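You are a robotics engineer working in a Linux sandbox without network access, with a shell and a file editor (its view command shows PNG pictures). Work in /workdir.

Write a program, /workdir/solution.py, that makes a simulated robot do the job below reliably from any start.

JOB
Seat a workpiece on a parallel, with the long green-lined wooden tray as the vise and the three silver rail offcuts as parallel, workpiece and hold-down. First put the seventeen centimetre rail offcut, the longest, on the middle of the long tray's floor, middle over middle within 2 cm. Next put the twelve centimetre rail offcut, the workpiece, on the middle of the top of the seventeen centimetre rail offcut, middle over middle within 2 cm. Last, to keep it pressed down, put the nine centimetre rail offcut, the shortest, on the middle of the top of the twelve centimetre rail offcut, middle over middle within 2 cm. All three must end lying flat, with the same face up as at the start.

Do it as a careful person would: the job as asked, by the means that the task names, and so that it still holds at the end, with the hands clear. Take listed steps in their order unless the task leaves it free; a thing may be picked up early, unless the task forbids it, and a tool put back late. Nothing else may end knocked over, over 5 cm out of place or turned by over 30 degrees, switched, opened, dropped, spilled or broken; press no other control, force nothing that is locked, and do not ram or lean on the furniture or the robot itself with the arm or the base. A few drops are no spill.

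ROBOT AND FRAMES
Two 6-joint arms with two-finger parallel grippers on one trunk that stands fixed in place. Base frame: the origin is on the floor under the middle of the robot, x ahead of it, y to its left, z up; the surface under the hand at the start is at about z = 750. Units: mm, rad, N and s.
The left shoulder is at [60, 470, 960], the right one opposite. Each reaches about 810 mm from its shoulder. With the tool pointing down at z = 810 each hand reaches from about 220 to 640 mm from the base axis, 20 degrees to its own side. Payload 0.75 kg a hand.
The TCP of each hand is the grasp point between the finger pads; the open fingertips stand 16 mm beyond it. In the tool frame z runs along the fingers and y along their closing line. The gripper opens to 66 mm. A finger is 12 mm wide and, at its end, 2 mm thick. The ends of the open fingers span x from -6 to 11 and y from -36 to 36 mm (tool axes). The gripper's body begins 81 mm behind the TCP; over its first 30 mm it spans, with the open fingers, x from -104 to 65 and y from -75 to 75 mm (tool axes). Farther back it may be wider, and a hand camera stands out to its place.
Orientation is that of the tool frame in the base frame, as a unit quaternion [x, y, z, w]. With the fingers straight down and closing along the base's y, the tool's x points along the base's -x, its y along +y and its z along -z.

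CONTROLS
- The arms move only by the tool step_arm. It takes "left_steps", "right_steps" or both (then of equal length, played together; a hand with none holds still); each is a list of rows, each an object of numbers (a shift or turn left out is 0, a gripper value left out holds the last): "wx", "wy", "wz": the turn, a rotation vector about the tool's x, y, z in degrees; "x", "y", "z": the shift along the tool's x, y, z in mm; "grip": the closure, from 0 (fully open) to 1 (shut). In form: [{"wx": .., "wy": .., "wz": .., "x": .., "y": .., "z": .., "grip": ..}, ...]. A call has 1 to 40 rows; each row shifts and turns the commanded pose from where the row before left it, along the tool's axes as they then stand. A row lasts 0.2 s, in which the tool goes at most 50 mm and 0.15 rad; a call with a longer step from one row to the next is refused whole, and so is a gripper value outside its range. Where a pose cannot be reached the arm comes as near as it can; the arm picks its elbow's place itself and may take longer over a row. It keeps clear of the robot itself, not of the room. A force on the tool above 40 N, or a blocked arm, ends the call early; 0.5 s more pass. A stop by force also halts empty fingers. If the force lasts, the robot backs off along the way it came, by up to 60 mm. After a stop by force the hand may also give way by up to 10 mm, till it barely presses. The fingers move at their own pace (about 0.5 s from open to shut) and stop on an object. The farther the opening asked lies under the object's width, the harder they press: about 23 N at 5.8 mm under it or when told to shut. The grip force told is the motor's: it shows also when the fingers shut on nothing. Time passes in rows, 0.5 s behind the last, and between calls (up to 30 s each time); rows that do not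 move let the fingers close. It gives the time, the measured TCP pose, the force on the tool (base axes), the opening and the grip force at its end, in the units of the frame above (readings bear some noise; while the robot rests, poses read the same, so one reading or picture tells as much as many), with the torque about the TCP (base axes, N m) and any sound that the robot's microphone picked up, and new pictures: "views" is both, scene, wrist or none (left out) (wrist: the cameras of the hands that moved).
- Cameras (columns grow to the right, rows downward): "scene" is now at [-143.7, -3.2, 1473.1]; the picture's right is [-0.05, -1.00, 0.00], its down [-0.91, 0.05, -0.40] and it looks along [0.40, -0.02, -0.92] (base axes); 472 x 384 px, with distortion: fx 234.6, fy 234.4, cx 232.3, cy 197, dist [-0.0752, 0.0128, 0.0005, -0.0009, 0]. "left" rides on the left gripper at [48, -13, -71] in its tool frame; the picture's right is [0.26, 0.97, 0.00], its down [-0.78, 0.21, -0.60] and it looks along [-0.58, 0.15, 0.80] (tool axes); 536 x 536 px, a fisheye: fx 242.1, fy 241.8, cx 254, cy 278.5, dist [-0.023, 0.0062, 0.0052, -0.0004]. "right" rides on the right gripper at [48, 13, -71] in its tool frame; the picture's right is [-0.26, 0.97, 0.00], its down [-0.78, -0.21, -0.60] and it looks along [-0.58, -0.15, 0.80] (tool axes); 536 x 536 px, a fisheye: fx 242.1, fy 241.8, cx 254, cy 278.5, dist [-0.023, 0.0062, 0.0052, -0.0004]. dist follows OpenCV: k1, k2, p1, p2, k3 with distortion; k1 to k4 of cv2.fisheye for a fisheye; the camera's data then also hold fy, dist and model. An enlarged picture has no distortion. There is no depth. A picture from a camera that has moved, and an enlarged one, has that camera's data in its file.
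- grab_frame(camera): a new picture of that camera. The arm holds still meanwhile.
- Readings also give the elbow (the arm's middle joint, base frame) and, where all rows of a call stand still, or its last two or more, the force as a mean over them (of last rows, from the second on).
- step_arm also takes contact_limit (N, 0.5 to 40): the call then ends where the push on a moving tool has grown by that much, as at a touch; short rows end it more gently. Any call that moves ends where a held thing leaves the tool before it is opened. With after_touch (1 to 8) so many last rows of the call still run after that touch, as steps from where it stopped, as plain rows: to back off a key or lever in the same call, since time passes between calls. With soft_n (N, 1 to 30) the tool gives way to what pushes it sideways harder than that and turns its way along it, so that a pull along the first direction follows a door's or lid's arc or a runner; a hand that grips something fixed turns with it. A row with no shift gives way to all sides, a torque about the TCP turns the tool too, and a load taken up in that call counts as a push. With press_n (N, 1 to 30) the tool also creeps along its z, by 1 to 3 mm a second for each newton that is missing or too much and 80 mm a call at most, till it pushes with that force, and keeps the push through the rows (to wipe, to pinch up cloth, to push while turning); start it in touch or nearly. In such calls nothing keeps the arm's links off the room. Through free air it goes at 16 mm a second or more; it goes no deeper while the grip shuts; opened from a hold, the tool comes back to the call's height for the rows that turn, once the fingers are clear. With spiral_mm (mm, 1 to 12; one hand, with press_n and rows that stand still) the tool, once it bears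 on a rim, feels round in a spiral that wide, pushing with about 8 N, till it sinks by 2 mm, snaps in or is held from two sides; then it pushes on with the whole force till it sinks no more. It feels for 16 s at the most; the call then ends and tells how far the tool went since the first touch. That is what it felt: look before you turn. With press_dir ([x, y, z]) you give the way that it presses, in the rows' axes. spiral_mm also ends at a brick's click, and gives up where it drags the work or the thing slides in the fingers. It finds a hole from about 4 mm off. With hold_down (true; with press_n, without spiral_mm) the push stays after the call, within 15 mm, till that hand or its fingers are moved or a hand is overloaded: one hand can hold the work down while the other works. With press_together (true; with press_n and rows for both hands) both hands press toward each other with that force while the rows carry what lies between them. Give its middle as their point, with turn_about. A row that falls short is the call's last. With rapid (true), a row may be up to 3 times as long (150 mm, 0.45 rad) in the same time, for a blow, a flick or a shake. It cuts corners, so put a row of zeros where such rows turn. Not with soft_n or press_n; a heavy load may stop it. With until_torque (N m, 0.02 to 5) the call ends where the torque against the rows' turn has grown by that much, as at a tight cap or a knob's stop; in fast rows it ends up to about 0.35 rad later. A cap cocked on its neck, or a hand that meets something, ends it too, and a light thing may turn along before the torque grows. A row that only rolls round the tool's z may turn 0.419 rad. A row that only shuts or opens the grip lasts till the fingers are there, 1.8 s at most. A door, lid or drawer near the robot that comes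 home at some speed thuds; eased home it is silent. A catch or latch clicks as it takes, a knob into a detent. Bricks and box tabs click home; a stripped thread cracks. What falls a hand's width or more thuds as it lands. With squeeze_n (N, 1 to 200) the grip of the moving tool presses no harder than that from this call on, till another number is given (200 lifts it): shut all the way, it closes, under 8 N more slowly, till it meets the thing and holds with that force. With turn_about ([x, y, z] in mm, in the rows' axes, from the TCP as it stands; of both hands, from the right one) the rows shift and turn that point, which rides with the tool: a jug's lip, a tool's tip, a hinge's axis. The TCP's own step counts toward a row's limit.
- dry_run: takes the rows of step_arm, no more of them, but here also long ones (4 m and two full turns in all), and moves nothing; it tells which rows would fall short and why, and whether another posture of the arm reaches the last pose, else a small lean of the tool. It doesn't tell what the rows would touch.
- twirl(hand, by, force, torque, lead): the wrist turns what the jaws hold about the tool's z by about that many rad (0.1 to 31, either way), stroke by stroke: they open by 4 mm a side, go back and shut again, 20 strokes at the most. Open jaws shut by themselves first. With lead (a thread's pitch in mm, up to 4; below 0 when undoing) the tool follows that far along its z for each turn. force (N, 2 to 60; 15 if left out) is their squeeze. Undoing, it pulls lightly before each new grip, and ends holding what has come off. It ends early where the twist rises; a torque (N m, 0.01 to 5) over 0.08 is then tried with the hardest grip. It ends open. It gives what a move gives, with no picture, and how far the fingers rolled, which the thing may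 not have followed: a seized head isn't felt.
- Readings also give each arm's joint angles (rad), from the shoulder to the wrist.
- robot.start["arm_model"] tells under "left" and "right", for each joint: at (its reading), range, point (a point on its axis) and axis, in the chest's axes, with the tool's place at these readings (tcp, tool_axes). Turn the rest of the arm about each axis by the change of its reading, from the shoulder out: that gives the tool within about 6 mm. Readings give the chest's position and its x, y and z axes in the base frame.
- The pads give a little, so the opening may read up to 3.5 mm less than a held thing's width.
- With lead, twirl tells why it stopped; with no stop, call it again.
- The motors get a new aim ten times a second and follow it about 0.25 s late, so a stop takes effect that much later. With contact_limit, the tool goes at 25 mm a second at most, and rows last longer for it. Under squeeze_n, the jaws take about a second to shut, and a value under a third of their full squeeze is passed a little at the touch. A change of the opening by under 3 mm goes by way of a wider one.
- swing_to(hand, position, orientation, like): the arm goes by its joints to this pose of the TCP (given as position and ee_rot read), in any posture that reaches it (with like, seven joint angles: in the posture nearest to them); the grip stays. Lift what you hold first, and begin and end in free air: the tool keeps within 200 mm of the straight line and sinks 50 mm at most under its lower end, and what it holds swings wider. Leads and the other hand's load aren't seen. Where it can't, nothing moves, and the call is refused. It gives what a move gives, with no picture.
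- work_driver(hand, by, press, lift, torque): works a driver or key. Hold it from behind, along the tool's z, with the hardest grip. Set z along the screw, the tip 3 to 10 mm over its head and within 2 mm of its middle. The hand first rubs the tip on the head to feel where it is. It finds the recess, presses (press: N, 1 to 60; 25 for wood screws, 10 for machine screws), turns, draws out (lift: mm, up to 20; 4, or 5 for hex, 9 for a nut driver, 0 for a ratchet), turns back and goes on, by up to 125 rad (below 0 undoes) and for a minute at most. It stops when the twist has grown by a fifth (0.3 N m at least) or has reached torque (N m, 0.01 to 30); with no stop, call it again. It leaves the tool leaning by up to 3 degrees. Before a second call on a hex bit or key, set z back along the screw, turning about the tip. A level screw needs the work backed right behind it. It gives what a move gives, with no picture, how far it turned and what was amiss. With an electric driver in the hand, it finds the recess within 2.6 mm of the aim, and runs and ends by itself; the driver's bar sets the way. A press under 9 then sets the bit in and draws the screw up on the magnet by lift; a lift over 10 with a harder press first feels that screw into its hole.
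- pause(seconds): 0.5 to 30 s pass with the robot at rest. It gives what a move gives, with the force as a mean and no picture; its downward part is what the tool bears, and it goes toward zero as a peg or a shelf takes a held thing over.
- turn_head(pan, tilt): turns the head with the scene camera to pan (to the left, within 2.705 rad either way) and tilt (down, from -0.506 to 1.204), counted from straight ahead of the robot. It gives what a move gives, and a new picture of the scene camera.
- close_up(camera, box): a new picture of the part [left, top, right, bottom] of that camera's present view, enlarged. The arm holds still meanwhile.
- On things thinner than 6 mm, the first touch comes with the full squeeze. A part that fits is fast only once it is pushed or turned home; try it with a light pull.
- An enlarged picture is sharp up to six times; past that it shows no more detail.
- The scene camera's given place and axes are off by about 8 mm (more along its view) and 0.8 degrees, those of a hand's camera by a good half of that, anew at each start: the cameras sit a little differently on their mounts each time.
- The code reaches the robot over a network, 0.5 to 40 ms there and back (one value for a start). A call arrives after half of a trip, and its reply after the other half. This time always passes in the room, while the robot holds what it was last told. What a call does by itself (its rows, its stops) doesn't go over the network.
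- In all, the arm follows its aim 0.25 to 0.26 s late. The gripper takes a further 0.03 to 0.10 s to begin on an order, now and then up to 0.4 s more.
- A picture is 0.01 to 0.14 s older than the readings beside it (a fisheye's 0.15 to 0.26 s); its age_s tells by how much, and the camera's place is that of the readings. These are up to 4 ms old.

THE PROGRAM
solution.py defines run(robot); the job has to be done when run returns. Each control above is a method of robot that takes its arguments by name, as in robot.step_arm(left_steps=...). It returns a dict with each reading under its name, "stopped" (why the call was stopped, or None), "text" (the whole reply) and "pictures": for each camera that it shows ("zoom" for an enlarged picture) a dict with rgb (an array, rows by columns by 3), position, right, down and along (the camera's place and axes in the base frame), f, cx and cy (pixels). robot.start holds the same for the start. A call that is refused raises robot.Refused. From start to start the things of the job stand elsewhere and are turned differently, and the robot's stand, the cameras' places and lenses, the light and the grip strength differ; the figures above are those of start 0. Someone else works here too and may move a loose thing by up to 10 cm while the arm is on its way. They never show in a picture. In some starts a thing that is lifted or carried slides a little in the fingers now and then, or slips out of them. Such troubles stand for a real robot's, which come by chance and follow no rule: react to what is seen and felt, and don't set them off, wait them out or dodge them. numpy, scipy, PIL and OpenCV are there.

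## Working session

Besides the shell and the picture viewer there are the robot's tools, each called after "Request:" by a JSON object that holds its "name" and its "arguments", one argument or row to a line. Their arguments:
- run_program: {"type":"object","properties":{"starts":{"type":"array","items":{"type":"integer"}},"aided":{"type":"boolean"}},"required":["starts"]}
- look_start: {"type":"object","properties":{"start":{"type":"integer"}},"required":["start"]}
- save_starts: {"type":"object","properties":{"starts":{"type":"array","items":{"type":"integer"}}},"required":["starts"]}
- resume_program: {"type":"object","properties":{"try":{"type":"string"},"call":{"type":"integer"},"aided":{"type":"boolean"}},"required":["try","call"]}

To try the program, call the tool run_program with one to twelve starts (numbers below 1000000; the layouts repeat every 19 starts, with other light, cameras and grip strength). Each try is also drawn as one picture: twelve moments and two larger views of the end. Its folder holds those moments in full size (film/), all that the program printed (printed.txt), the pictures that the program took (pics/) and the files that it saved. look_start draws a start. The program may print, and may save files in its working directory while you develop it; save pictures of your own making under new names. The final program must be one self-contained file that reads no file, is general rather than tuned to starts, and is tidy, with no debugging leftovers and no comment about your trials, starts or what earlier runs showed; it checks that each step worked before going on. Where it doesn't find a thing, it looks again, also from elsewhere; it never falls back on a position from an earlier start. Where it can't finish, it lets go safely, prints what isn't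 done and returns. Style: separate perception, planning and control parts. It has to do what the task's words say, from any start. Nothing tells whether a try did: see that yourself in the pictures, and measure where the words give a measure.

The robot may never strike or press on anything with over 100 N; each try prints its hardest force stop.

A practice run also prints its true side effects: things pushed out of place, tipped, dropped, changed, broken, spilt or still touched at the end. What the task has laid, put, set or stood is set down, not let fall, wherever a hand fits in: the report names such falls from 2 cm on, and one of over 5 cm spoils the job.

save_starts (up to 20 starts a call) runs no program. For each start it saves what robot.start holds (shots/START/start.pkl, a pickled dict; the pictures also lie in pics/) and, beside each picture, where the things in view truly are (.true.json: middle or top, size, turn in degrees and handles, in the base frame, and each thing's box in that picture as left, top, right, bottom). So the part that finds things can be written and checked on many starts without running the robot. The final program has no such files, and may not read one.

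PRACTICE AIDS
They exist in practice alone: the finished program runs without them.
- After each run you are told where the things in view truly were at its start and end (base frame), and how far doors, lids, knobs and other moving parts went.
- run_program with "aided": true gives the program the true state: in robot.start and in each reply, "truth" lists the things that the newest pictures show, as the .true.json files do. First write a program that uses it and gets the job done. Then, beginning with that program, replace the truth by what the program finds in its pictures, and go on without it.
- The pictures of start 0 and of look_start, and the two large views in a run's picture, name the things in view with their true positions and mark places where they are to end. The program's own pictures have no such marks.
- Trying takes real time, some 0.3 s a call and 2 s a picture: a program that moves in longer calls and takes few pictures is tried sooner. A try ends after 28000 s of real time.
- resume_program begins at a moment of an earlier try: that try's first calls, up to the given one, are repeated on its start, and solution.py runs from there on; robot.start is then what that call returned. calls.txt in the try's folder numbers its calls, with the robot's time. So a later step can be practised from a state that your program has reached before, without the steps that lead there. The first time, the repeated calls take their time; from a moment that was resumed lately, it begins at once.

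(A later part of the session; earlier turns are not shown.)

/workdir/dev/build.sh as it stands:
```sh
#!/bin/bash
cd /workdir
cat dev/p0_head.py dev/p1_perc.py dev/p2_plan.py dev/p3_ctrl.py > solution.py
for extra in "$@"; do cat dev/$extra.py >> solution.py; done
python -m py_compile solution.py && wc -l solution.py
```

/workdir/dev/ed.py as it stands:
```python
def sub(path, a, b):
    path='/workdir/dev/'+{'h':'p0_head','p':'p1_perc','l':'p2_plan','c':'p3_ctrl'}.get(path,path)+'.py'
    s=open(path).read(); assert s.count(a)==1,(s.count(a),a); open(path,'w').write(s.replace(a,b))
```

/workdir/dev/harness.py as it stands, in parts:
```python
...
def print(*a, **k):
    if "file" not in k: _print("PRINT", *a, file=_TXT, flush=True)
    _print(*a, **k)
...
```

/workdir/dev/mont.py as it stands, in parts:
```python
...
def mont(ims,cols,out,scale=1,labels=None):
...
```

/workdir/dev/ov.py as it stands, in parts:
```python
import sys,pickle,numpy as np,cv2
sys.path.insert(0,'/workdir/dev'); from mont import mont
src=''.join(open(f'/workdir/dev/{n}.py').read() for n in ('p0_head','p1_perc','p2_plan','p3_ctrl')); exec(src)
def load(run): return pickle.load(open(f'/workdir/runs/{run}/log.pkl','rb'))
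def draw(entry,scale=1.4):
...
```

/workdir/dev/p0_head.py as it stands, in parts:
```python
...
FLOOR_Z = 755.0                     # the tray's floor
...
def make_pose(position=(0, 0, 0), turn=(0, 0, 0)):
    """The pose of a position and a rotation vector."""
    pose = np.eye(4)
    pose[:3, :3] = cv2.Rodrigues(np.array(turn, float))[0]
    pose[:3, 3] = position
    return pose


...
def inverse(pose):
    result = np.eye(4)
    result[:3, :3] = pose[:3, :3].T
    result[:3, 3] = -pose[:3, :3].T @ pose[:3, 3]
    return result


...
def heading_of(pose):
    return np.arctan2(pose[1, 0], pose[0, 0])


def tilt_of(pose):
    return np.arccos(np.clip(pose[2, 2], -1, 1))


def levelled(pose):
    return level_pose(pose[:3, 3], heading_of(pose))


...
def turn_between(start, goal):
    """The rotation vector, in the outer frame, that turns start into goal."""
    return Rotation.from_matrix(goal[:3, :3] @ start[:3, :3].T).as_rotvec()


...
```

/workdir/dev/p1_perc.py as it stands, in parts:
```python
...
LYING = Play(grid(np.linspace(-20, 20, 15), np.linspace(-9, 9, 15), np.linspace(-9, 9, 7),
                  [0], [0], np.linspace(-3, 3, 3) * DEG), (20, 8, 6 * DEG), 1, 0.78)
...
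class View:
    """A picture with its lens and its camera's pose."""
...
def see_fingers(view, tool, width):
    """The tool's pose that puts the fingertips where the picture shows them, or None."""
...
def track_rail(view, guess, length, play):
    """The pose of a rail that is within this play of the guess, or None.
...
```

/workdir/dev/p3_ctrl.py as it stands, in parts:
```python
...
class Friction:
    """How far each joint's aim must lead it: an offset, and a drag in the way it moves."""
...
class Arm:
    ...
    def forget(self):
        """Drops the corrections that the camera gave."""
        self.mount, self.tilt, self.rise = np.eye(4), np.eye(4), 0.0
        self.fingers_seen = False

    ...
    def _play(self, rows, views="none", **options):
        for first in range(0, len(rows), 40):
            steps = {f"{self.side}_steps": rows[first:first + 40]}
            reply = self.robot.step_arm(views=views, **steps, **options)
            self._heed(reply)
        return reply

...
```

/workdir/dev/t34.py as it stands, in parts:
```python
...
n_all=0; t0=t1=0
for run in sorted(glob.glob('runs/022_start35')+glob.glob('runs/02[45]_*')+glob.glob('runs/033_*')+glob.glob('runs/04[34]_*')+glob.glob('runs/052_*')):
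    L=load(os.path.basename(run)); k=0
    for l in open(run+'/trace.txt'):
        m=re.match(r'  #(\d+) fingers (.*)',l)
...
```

```bash
cd /workdir; cat dev/drop.py; ls runs | grep -E '^0(2[6-9]|3[0-2]|3[5-9]|4[0-2]|4[6-9]|5[01])' | tr '\n' ' '; for r in 026 027 028 029 030 031 035 036 037 038 039; do echo "== $r"; head -c 1500 runs/${r}_*/printed.txt | head -14 | cut -c1-200; done
```

```text
# ---- dev test: opens the fingers on the way, once for each rail, to try the recovery
_co = Job.carry_over; _dropped = set()
def _carry(job, plan, place):
    arm, n = plan.arm, job.length
    if n in _dropped or not plan.to_seat: return _co(job, plan, place)
    _dropped.add(n)
    rng = np.random.default_rng(int(abs(sum(job.robot.start["left_position"])) * 10) + n)
    way = arm.way[2:]
    if n == 170:
        inside = [(TRAY_HALF - np.abs(carry(inverse(job.tray), p[:3, 3])[:2])).min() for p in way]
        d = rng.uniform(-30, 40); i = int(np.argmin(np.abs(np.array(inside) - d)))
    else:
        way = way + [plan.aloft(p) for p in straight_path(way[-1], at_height(plan.goal, way[-1][2, 3]), 10, 1)]
        d = rng.uniform(35, 140); i = int(np.argmin([abs(distance(p, plan.goal) - d) + 3 * abs(carry(inverse(plan.goal), p[:3, 3])[1]) for p in way]))
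    arm.bring(way[i], STEADY, 6, way[:i])
    at = inverse(job.tray) @ arm.rail
    arm.jaws(40); arm._play(STILL); arm.withdraw(SAFE_Z); arm.jaws(0); arm.look()
    _p(f"DROP {n} d {d:.0f} at", _f(at), _tr(_NM[n])); _S["plans"].append(f"DROP{n}@{d:.0f}:tilt{_T[_NM[n]].get('tilt', 0)}")
    raise Trouble("test drop")
Job.carry_over = _carry
026_start38 027_start39 028_start41 029_start44 030_start45 031_start47 032_start38 035_start57 036_start57 037_start57 038_start57 039_start57 040_start57 041_start57 042_start57 046_start101 047_start104 048_start109 049_start104 050_start104 051_start104 == 026
CHECK seventeen [373.0, -54.0, 768.0] yaw 3.0 tilt 0
CHECK twelve [376.0, -54.0, 793.0] yaw 0.0 tilt 0
CHECK nine [378.0, -55.0, 818.0] yaw -1.0 tilt 0
== 027
CHECK seventeen [336.0, -25.0, 768.0] yaw 1.0 tilt 0
CHECK twelve [336.0, -25.0, 793.0] yaw 1.0 tilt 0
CHECK nine [334.0, -25.0, 818.0] yaw -178.0 tilt 0
== 028
CHECK seventeen [378.0, -112.0, 768.0] yaw -6.0 tilt 0
CHECK twelve [379.0, -111.0, 793.0] yaw -6.0 tilt 0
CHECK nine [382.0, -108.0, 818.0] yaw 174.0 tilt 0
== 029
CHECK seventeen [388.0, -117.0, 768.0] yaw 5.0 tilt 0
CHECK twelve [391.0, -116.0, 793.0] yaw -174.0 tilt 0
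CHECK nine [393.0, -114.0, 818.0] yaw 6.0 tilt 90
== 030
CHECK seventeen [424.0, 9.0, 768.0] yaw -2.0 tilt 0
CHECK twelve [425.0, 9.0, 793.0] yaw -2.0 tilt 0
CHECK nine [425.0, 7.0, 818.0] yaw 178.0 tilt 0
== 031
CHECK seventeen [446.0, -42.0, 768.0] yaw 0.0 tilt 0
CHECK twelve [448.0, -41.0, 793.0] yaw -1.0 tilt 0
CHECK nine [446.0, -43.0, 818.0] yaw 0.0 tilt 0
== 035
Setback: the rail lies elsewhere now.
Not done: the 90 mm rail is not seated.
170l10 170r0 120r0 calls 97 pics 24 t 145 real 239
== 036
STATE None
  left_position [371.4, -58.5, 787.6]
  left_ee_rot [0.69, 0.718, -0.06, 0.065]
  left_wrist_force [6.5, -8.6, 0.2]
  left_width 24.9
  left_finger_force 7.7
  left_joint angles [1.011, 1.058, 0.0, 0.75, 0.093, 1.178, -0.548]
  right_position [299.5, -400.1, 1025.4]
  right_width 40.0
CHECK seventeen [372.0, -54.0, 779.0] yaw 3.0 tilt 1
CHECK capture None yaw 3.0 tilt None
CHECK twelve [285.0, -267.0, 763.0] yaw -90.0 tilt 0
CHECK nine [333.0, 343.0, 763.0] yaw -90.0 tilt 0
CHECK capture [373.0, -53.0, 758.0] yaw 3.0 tilt 0
== 037
STATE t: 51.6
left_position: [371.5, -58.6, 787.9]
left_ee_rot: [0.69, 0.718, -0.061, 0.066]
left_wrist_force: [7.5, -10.2, 0.2]
left_mean force: [14.97, -24.43, -6.47]
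left_wrist_torque: [0.25, 0.22, -0.01]
left_width: 24.9
left_finger_force: 7.7
left_joint angles: [1.011, 1.058, 0.0, 0.75, 0.093, 1.178, -0.548]
left_elbow: [212.5, 226.1, 1056.0]
right_position: [299.6, -400.1, 1025.5]
right_ee_rot: [0.002, 1.0, -0.003, -0.009]
right_wrist_force: [2.9, 2.1, 4.3]
right_mean force: [1.26, 0.48, 0.0]
== 038
STATE t: 50.3
left_position: [370.2, -55.9, 785.3]
left_ee_rot: [0.691, 0.718, -0.057, 0.058]
left_wrist_force: [-12.0, 20.1, 3.2]
left_mean force: [-11.46, 17.79, 3.05]
left_wrist_torque: [0.32, 0.15, -0.07]
left_width: 24.9
left_finger_force: 7.7
left_joint angles: [1.011, 1.063, 0.0, 0.749, 0.089, 1.192, -0.55]
left_elbow: [212.5, 225.1, 1055.0]
right_position: [299.5, -400.1, 1025.5]
right_ee_rot: [0.002, 1.0, -0.003, -0.009]
right_wrist_force: [1.3, 1.0, 0.4]
right_mean force: [1.25, 0.53, -0.19]
== 039
keys ['arm_model']
start [371.5, -58.6, 787.9] [7.5, -10.2, 0.2] [1.011, 1.058, 0.0, 0.75, 0.093, 1.178, -0.548] stopped in row 4 (left hand): the force on the tool passed its limit at 40 N (the readings are from after 
pause [371.1, -58.7, 787.2] [4.4, -6.3, -0.7] [1.011, 1.058, 0.0, 0.752, 0.093, 1.176, -0.548] None
dz 20 [368.6, -54.5, 790.4] [0.6, -0.5, -7.3] [1.011, 1.058, 0.0, 0.74, 0.091, 1.218, -0.546] None
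dz 20 [367.3, -52.5, 803.4] [-0.9, 2.0, -10.5] [1.011, 1.04, 0.0, 0.728, 0.091, 1.258, -0.543] None
dz -20 [371.0, -57.8, 803.7] [11.6, -18.4, -2.2] [1.011, 1.04, 0.0, 0.731, 0.091, 1.223, -0.543] None
dz -20 [372.9, -61.2, 798.6] [1.7, -2.3, 2.8] [1.011, 1.042, 0.0, 0.749, 0.091, 1.178, -0.546] None
dz 20 [370.3, -57.3, 801.8] [-12.6, 20.6, -3.5] [1.011, 1.042, 0.0, 0.737, 0.091, 1.22, -0.546] None
dz 20 [367.7, -53.3, 805.2] [-3.2, 6.1, -9.8] [1.011, 1.04, 0.0, 0.726, 0.091, 1.258, -0.543] None
swing [371.5 -58.6 827.9] [367.4, -53.1, 805.5] [-6.4, 11.2, -2.8] [1.011, 1.038, 0.0, 0.724, 0.091, 1.262, -0.543] None
dz 20 [365.3, -50.0, 810.7] [-4.9, 7.3, -8.0] [1.011, 1.038, 0.0, 0.709, 0.091, 1.304, -0.543] None
dz -20 [368.5, -54.5, 808.6] [9.6, -16.9, 0.4] [1.011, 1.038, 0.0, 0.717, 0.091, 1.264, -0.543] None
dz 20 [366.0, -51.1, 814.4] [-6.0, 9.9, -8.1] [1.011, 1.037, 0.0, 0.698, 0.091, 1.309, -0.543] None
dz -20 [369.5, -55.7, 811.8] [7.4, -12.0, 2.3] [1.011, 1.037, 0.0, 0.709, 0.091, 1.267, -0.543] None
```

```bash
cd /workdir; cat > dev/t35.py <<'EOF'
import sys,glob,os,re; sys.path.insert(0,'/workdir/dev')
from ov import *
np.set_printoptions(precision=1,suppress=True,linewidth=200)
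def cam(s):
    ax=np.column_stack([(0.26*s,0.97,0),(-0.78,0.21*s,-0.60),(-0.58,0.15*s,0.80)])
    return make_pose((48,-13*s,-71),Rotation.from_matrix(ax).as_rotvec())
vec=lambda t:np.array(t.split(),float)
A=[];B=[];T=[]
for run in sorted(glob.glob('runs/033_*')+glob.glob('runs/04[34]_*')+glob.glob('runs/05[23]_*')):
    L=load(os.path.basename(run)); side=None; mounts={}; last=None; want=None; lasttray=None; n70=0
    for l in open(run+'/trace.txt'):
        m=re.match(r'   c\d+ t\d+ (\w) at',l)
        if m: side=m.group(1)
        m=re.match(r'  #(\d+) fingers \[(.*)\]',l)
        if m: mounts[side]=vec(m.group(2))
        def shift(n): return (L[n]['uses'][0]['pose']@inverse(cam(1 if side=='l' else -1)))[:3,:3]@mounts[side]
        m=re.match(r'  #(\d+) find \[(\d+)\] \d+ \[(.*?)\].*true \[(.*?)\]',l)
        if m and L[int(m.group(1))]['picture'].get('model')=='fisheye' and side in mounts:
            now=(vec(m.group(3)),shift(int(m.group(1))),vec(m.group(4).replace(',','')))
            if want is not None and np.abs(now[2]-want[2]).max()<2:
                n70+=1
                if n70<5: A.append([*(now[0]-want[0]),*(now[0]-now[1]-want[0]+want[1])]); T.append([*(now[0]-now[2]),*(now[0]-now[1]-now[2])])
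            want=None; last=now
        if l.startswith('PLAN'): want=last
        if 'Setback' in l: want=None
A=np.array(A);T=np.array(T)
for name,X in (('first look -> look over the rail',A),('look over the rail - truth',T)):
    print(name,len(X))
    for k,nm in ((0,'offset on the fingers'),(3,'offset on the camera')):
        d=np.hypot(X[:,k],X[:,k+1]); print('  ',nm,'xy 50/90/99/max',np.percentile(d,[50,90,99,100]),'z mean/std',X[:,k+2].mean().round(1),X[:,k+2].std().round(1))
EOF
python dev/t35.py
```

```text
first look -> look over the rail 189
   offset on the fingers xy 50/90/99/max [ 4.5 11.5 27.6 30.2] z mean/std -1.8 2.7
   offset on the camera xy 50/90/99/max [ 2.9  5.8 10.7 15.4] z mean/std -1.8 2.6
look over the rail - truth 189
   offset on the fingers xy 50/90/99/max [ 5.2  8.9 16.2 21. ] z mean/std -1.6 2.9
   offset on the camera xy 50/90/99/max [ 2.8  7.2 15.2 20. ] z mean/std -1.6 5.1
```

```bash
cd /workdir/dev; mkdir -p old/v13; cp p[0-3]_*.py old/v13/; PYTHONPATH=. python - <<'EOF'
from ed import sub
sub('c','''        self.friction = Friction(self.chain)
        self.forget()
''','''        self.friction = Friction(self.chain)
        self.mount = np.eye(4)      # how the camera sits off its given place, in the hand's frame
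        self.forget()
''')
sub('c','''        """Drops the corrections that the camera gave."""
        self.mount, self.tilt, self.rise = np.eye(4), np.eye(4), 0.0
        self.fingers_seen = False
''','''        """Drops the hand's corrections, and has the camera's mount measured again."""
        self.tilt, self.rise, self.mount_known = np.eye(4), 0.0, False
''')
sub('c','''    @property
    def tool(self):
        pose = self.tilt @ self.reading
        pose[:3, 3] = self.reading[:3, 3] + (0, 0, self.rise)
        return pose

    @property
    def hand(self):
        return self.tool @ self.mount
''','''    @property
    def hand(self):
        pose = self.tilt @ self.reading
        pose[:3, 3] = self.reading[:3, 3] + (0, 0, self.rise)
        return pose
''')
sub('c','''        tool = hand @ inverse(self.mount)
        reading = self.tilt.T @ tool
        reading[:3, 3] = tool[:3, 3] - (0, 0, self.rise)
''','''        reading = self.tilt.T @ hand
        reading[:3, 3] = hand[:3, 3] - (0, 0, self.rise)
''')
sub('c','''        """A view from the hand's camera, with the fingers masked."""
        view = View(self._play([{}], views="wrist")["pictures"][self.side])
        view.pose = self.tool @ inverse(self.reading) @ view.pose
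        if not self.fingers_seen and self.held is None:
            fingers = see_fingers(view, self.tool, self.width)
            if fingers is not None:
                self.mount, self.fingers_seen = inverse(self.tool) @ fingers, True
''','''        """A view from the hand's camera. The fingers, masked in it, show how it is mounted."""
        view = View(self._play([{}], views="wrist")["pictures"][self.side])
        if not self.mount_known and self.held is None:
            fingers = see_fingers(view, self.reading, self.width)
            if fingers is not None:
                self.mount, self.mount_known = inverse(fingers) @ self.reading, True
        view.pose = self.hand @ self.mount @ inverse(self.reading) @ view.pose
''')
sub('c','''        to_tool = inverse(self.tool)
        self.tilt = make_pose(turn=turn_between(tray, levelled(tray))) @ self.tilt
        self.rise += FLOOR_Z - (self.tool @ to_tool @ tray)[2, 3]
        view.pose = self.tool @ to_tool @ view.pose
        return levelled(self.tool @ to_tool @ tray)
''','''        to_hand = inverse(self.hand)
        self.tilt = make_pose(turn=turn_between(tray, levelled(tray))) @ self.tilt
        self.rise += FLOOR_Z - (self.hand @ to_hand @ tray)[2, 3]
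        view.pose = self.hand @ to_hand @ view.pose
        return levelled(self.hand @ to_hand @ tray)
''')
EOF
grep -n '\.tool\b\|fingers_seen' p[0-3]_*.py harness.py; cd ..; dev/build.sh harness
cat > dev/t36.py <<'EOF'
import sys; sys.path.insert(0,'/workdir/dev')
from ov import *
ims=[]
for run,n in (('053_start32',23),('053_start32',30),('053_start69',17),('053_start69',24)):
    e=load(run)[n]; ims.append(draw(e,1.3))
mont(ims,2,'/workdir/dev/m0.png',1,(23,30,17,24))
EOF
python dev/t36.py
```

```text
p2_plan.py:29:        self.tool = chest @ make_pose(model["tcp"], turn)
p2_plan.py:31:        self.wrist = carry(inverse(self.tool), self.points[WRIST])
p2_plan.py:44:        return self._links(joints)[-1] @ self.tool
p2_plan.py:53:            now = links[-1] @ self.tool
1640 solution.py
```

View /workdir/dev/m0.png

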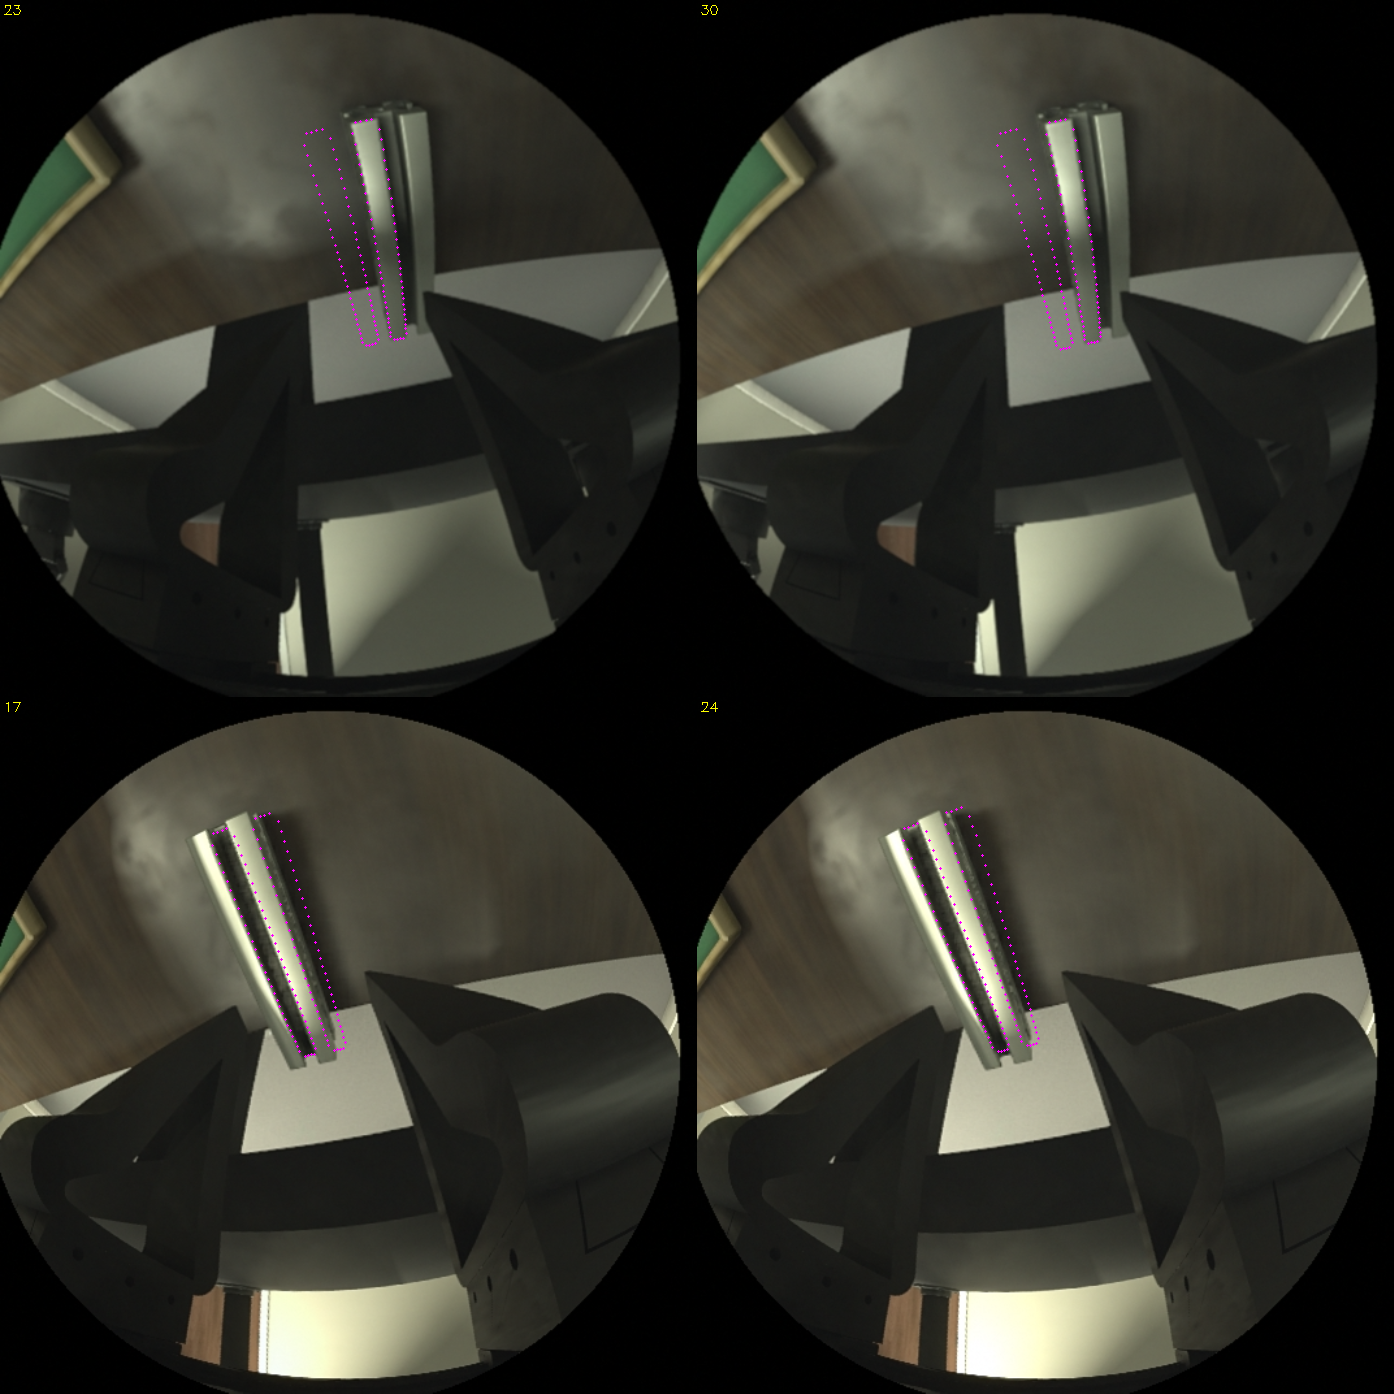

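```bash
cd /workdir/dev; PYTHONPATH=. python - <<'EOF'
from ed import sub
sub('p','''np.linspace(-20, 20, 15), np.linspace(-9, 9, 15), np.linspace(-9, 9, 7),''','''np.linspace(-20, 20, 15), np.linspace(-21, 21, 33), np.linspace(-9, 9, 7),''')
EOF
cd ..; cat > dev/t37.py <<'EOF'
import sys,glob,os,re,time; sys.path.insert(0,'/workdir/dev')
from ov import *
np.set_printoptions(precision=1,suppress=True,linewidth=200)
f=lambda P:'None' if P is None else f"{P[:3,3]} h{np.degrees(heading_of(P)):.1f} t{np.degrees(tilt_of(P)):.1f}"
NM={170:'seventeen',120:'twelve',90:'nine'}; n_all=0; t=0
for run in sorted(glob.glob('runs/033_*')+glob.glob('runs/04[34]_*')+glob.glob('runs/05[23]_*')):
    L=load(os.path.basename(run))
    for l in open(run+'/trace.txt'):
        m=re.match(r'  #(\d+) trackL',l)
        if not m: continue
        n=int(m.group(1)); e=L[n]; u=[u for u in e['uses'] if u['kind']=='track'][0]
        v=View(e['picture']); v.pose=u['pose']; v.clear=np.unpackbits(u['clear'])[:v.light.size].reshape(v.light.shape).astype(np.float32)
        a=time.time(); r=track_rail(v,u['guess'],u['length'],LYING); t+=time.time()-a; o=u['result']; n_all+=1
        if r is None or o is None or np.abs(r[:3,3]-o[:3,3]).max()>1.5: print(run[5:],n,'guess',f(u['guess']),'old',f(o),'new',f(r),u['truth'].get(NM[u['length']],{}).get('centre'))
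print(n_all,t/n_all)
EOF
python dev/t37.py
```

```text
033_start25 22 guess [ 370.1 -301.9  763.5] h-3.5 t0.0 old None new None [295.0, -309.0, 763.0]
033_start39 14 guess [ 392.7 -386.6  762.5] h-1.2 t0.0 old None new None [311.0, -428.0, 763.0]
043_start62 23 guess [302.9 236.3 765.3] h-0.1 t0.0 old None new None [387.0, 281.0, 763.0]
043_start64 6 guess [326.2 -57.2 763.7] h-91.3 t0.0 old None new None [317.0, 26.0, 763.0]
043_start68 16 guess [ 380.  -284.6  764.7] h-0.4 t0.0 old None new None [429.0, -204.0, 763.0]
043_start69 14 guess [ 314.5 -302.7  762.5] h-178.7 t0.0 old None new [ 320.1 -287.   757.2] h-177.5 t1.2 [314.0, -300.0, 763.0]
043_start73 7 guess [206.7 -57.4 762.5] h95.7 t0.0 old None new None [218.0, -148.0, 763.0]
044_start75 29 guess [ 521.  -226.   765.3] h-1.7 t0.0 old None new None [571.0, -174.0, 763.0]
052_start70 6 guess [337.8 -71.8 762.5] h-85.1 t0.0 old None new None [339.0, -12.0, 763.0]
052_start76 24 guess [337.6 338.3 758.9] h178.8 t0.0 old None new None [392.0, 334.0, 763.0]
053_start32 6 guess [340.9 -70.3 763.2] h-84.5 t0.0 old None new None [330.0, 26.0, 763.0]
053_start32 23 guess [ 301.9 -191.7  762.5] h178.3 t0.0 old None new [ 302.4 -214.6  752.2] h177.8 t0.5 [307.0, -211.0, 763.0]
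053_start32 30 guess [ 300.5 -191.7  762.5] h178.4 t0.0 old None new [ 302.1 -214.5  752.8] h177.7 t0.3 [307.0, -211.0, 763.0]
053_start32 37 guess [ 296.  -191.4  764. ] h178.4 t0.0 old None new [ 301.8 -214.3  752.5] h177.7 t0.1 [307.0, -211.0, 763.0]
053_start32 44 guess [ 295.8 -191.7  764.5] h178.3 t0.0 old None new [ 301.7 -214.5  753.1] h177.6 t0.0 [307.0, -211.0, 763.0]
053_start69 17 guess [ 314.1 -302.8  762.5] h-178.6 t0.0 old None new [ 320.2 -286.9  757.5] h-177.4 t1.4 [314.0, -300.0, 763.0]
053_start69 24 guess [ 312.7 -302.3  762.8] h-178.6 t0.0 old None new [ 319.8 -286.7  757.9] h-177.4 t1.6 [314.0, -300.0, 763.0]
53 0.5263243081434718
```

```bash
cd /workdir; dev/build.sh harness
```

```text
1640 solution.py
```

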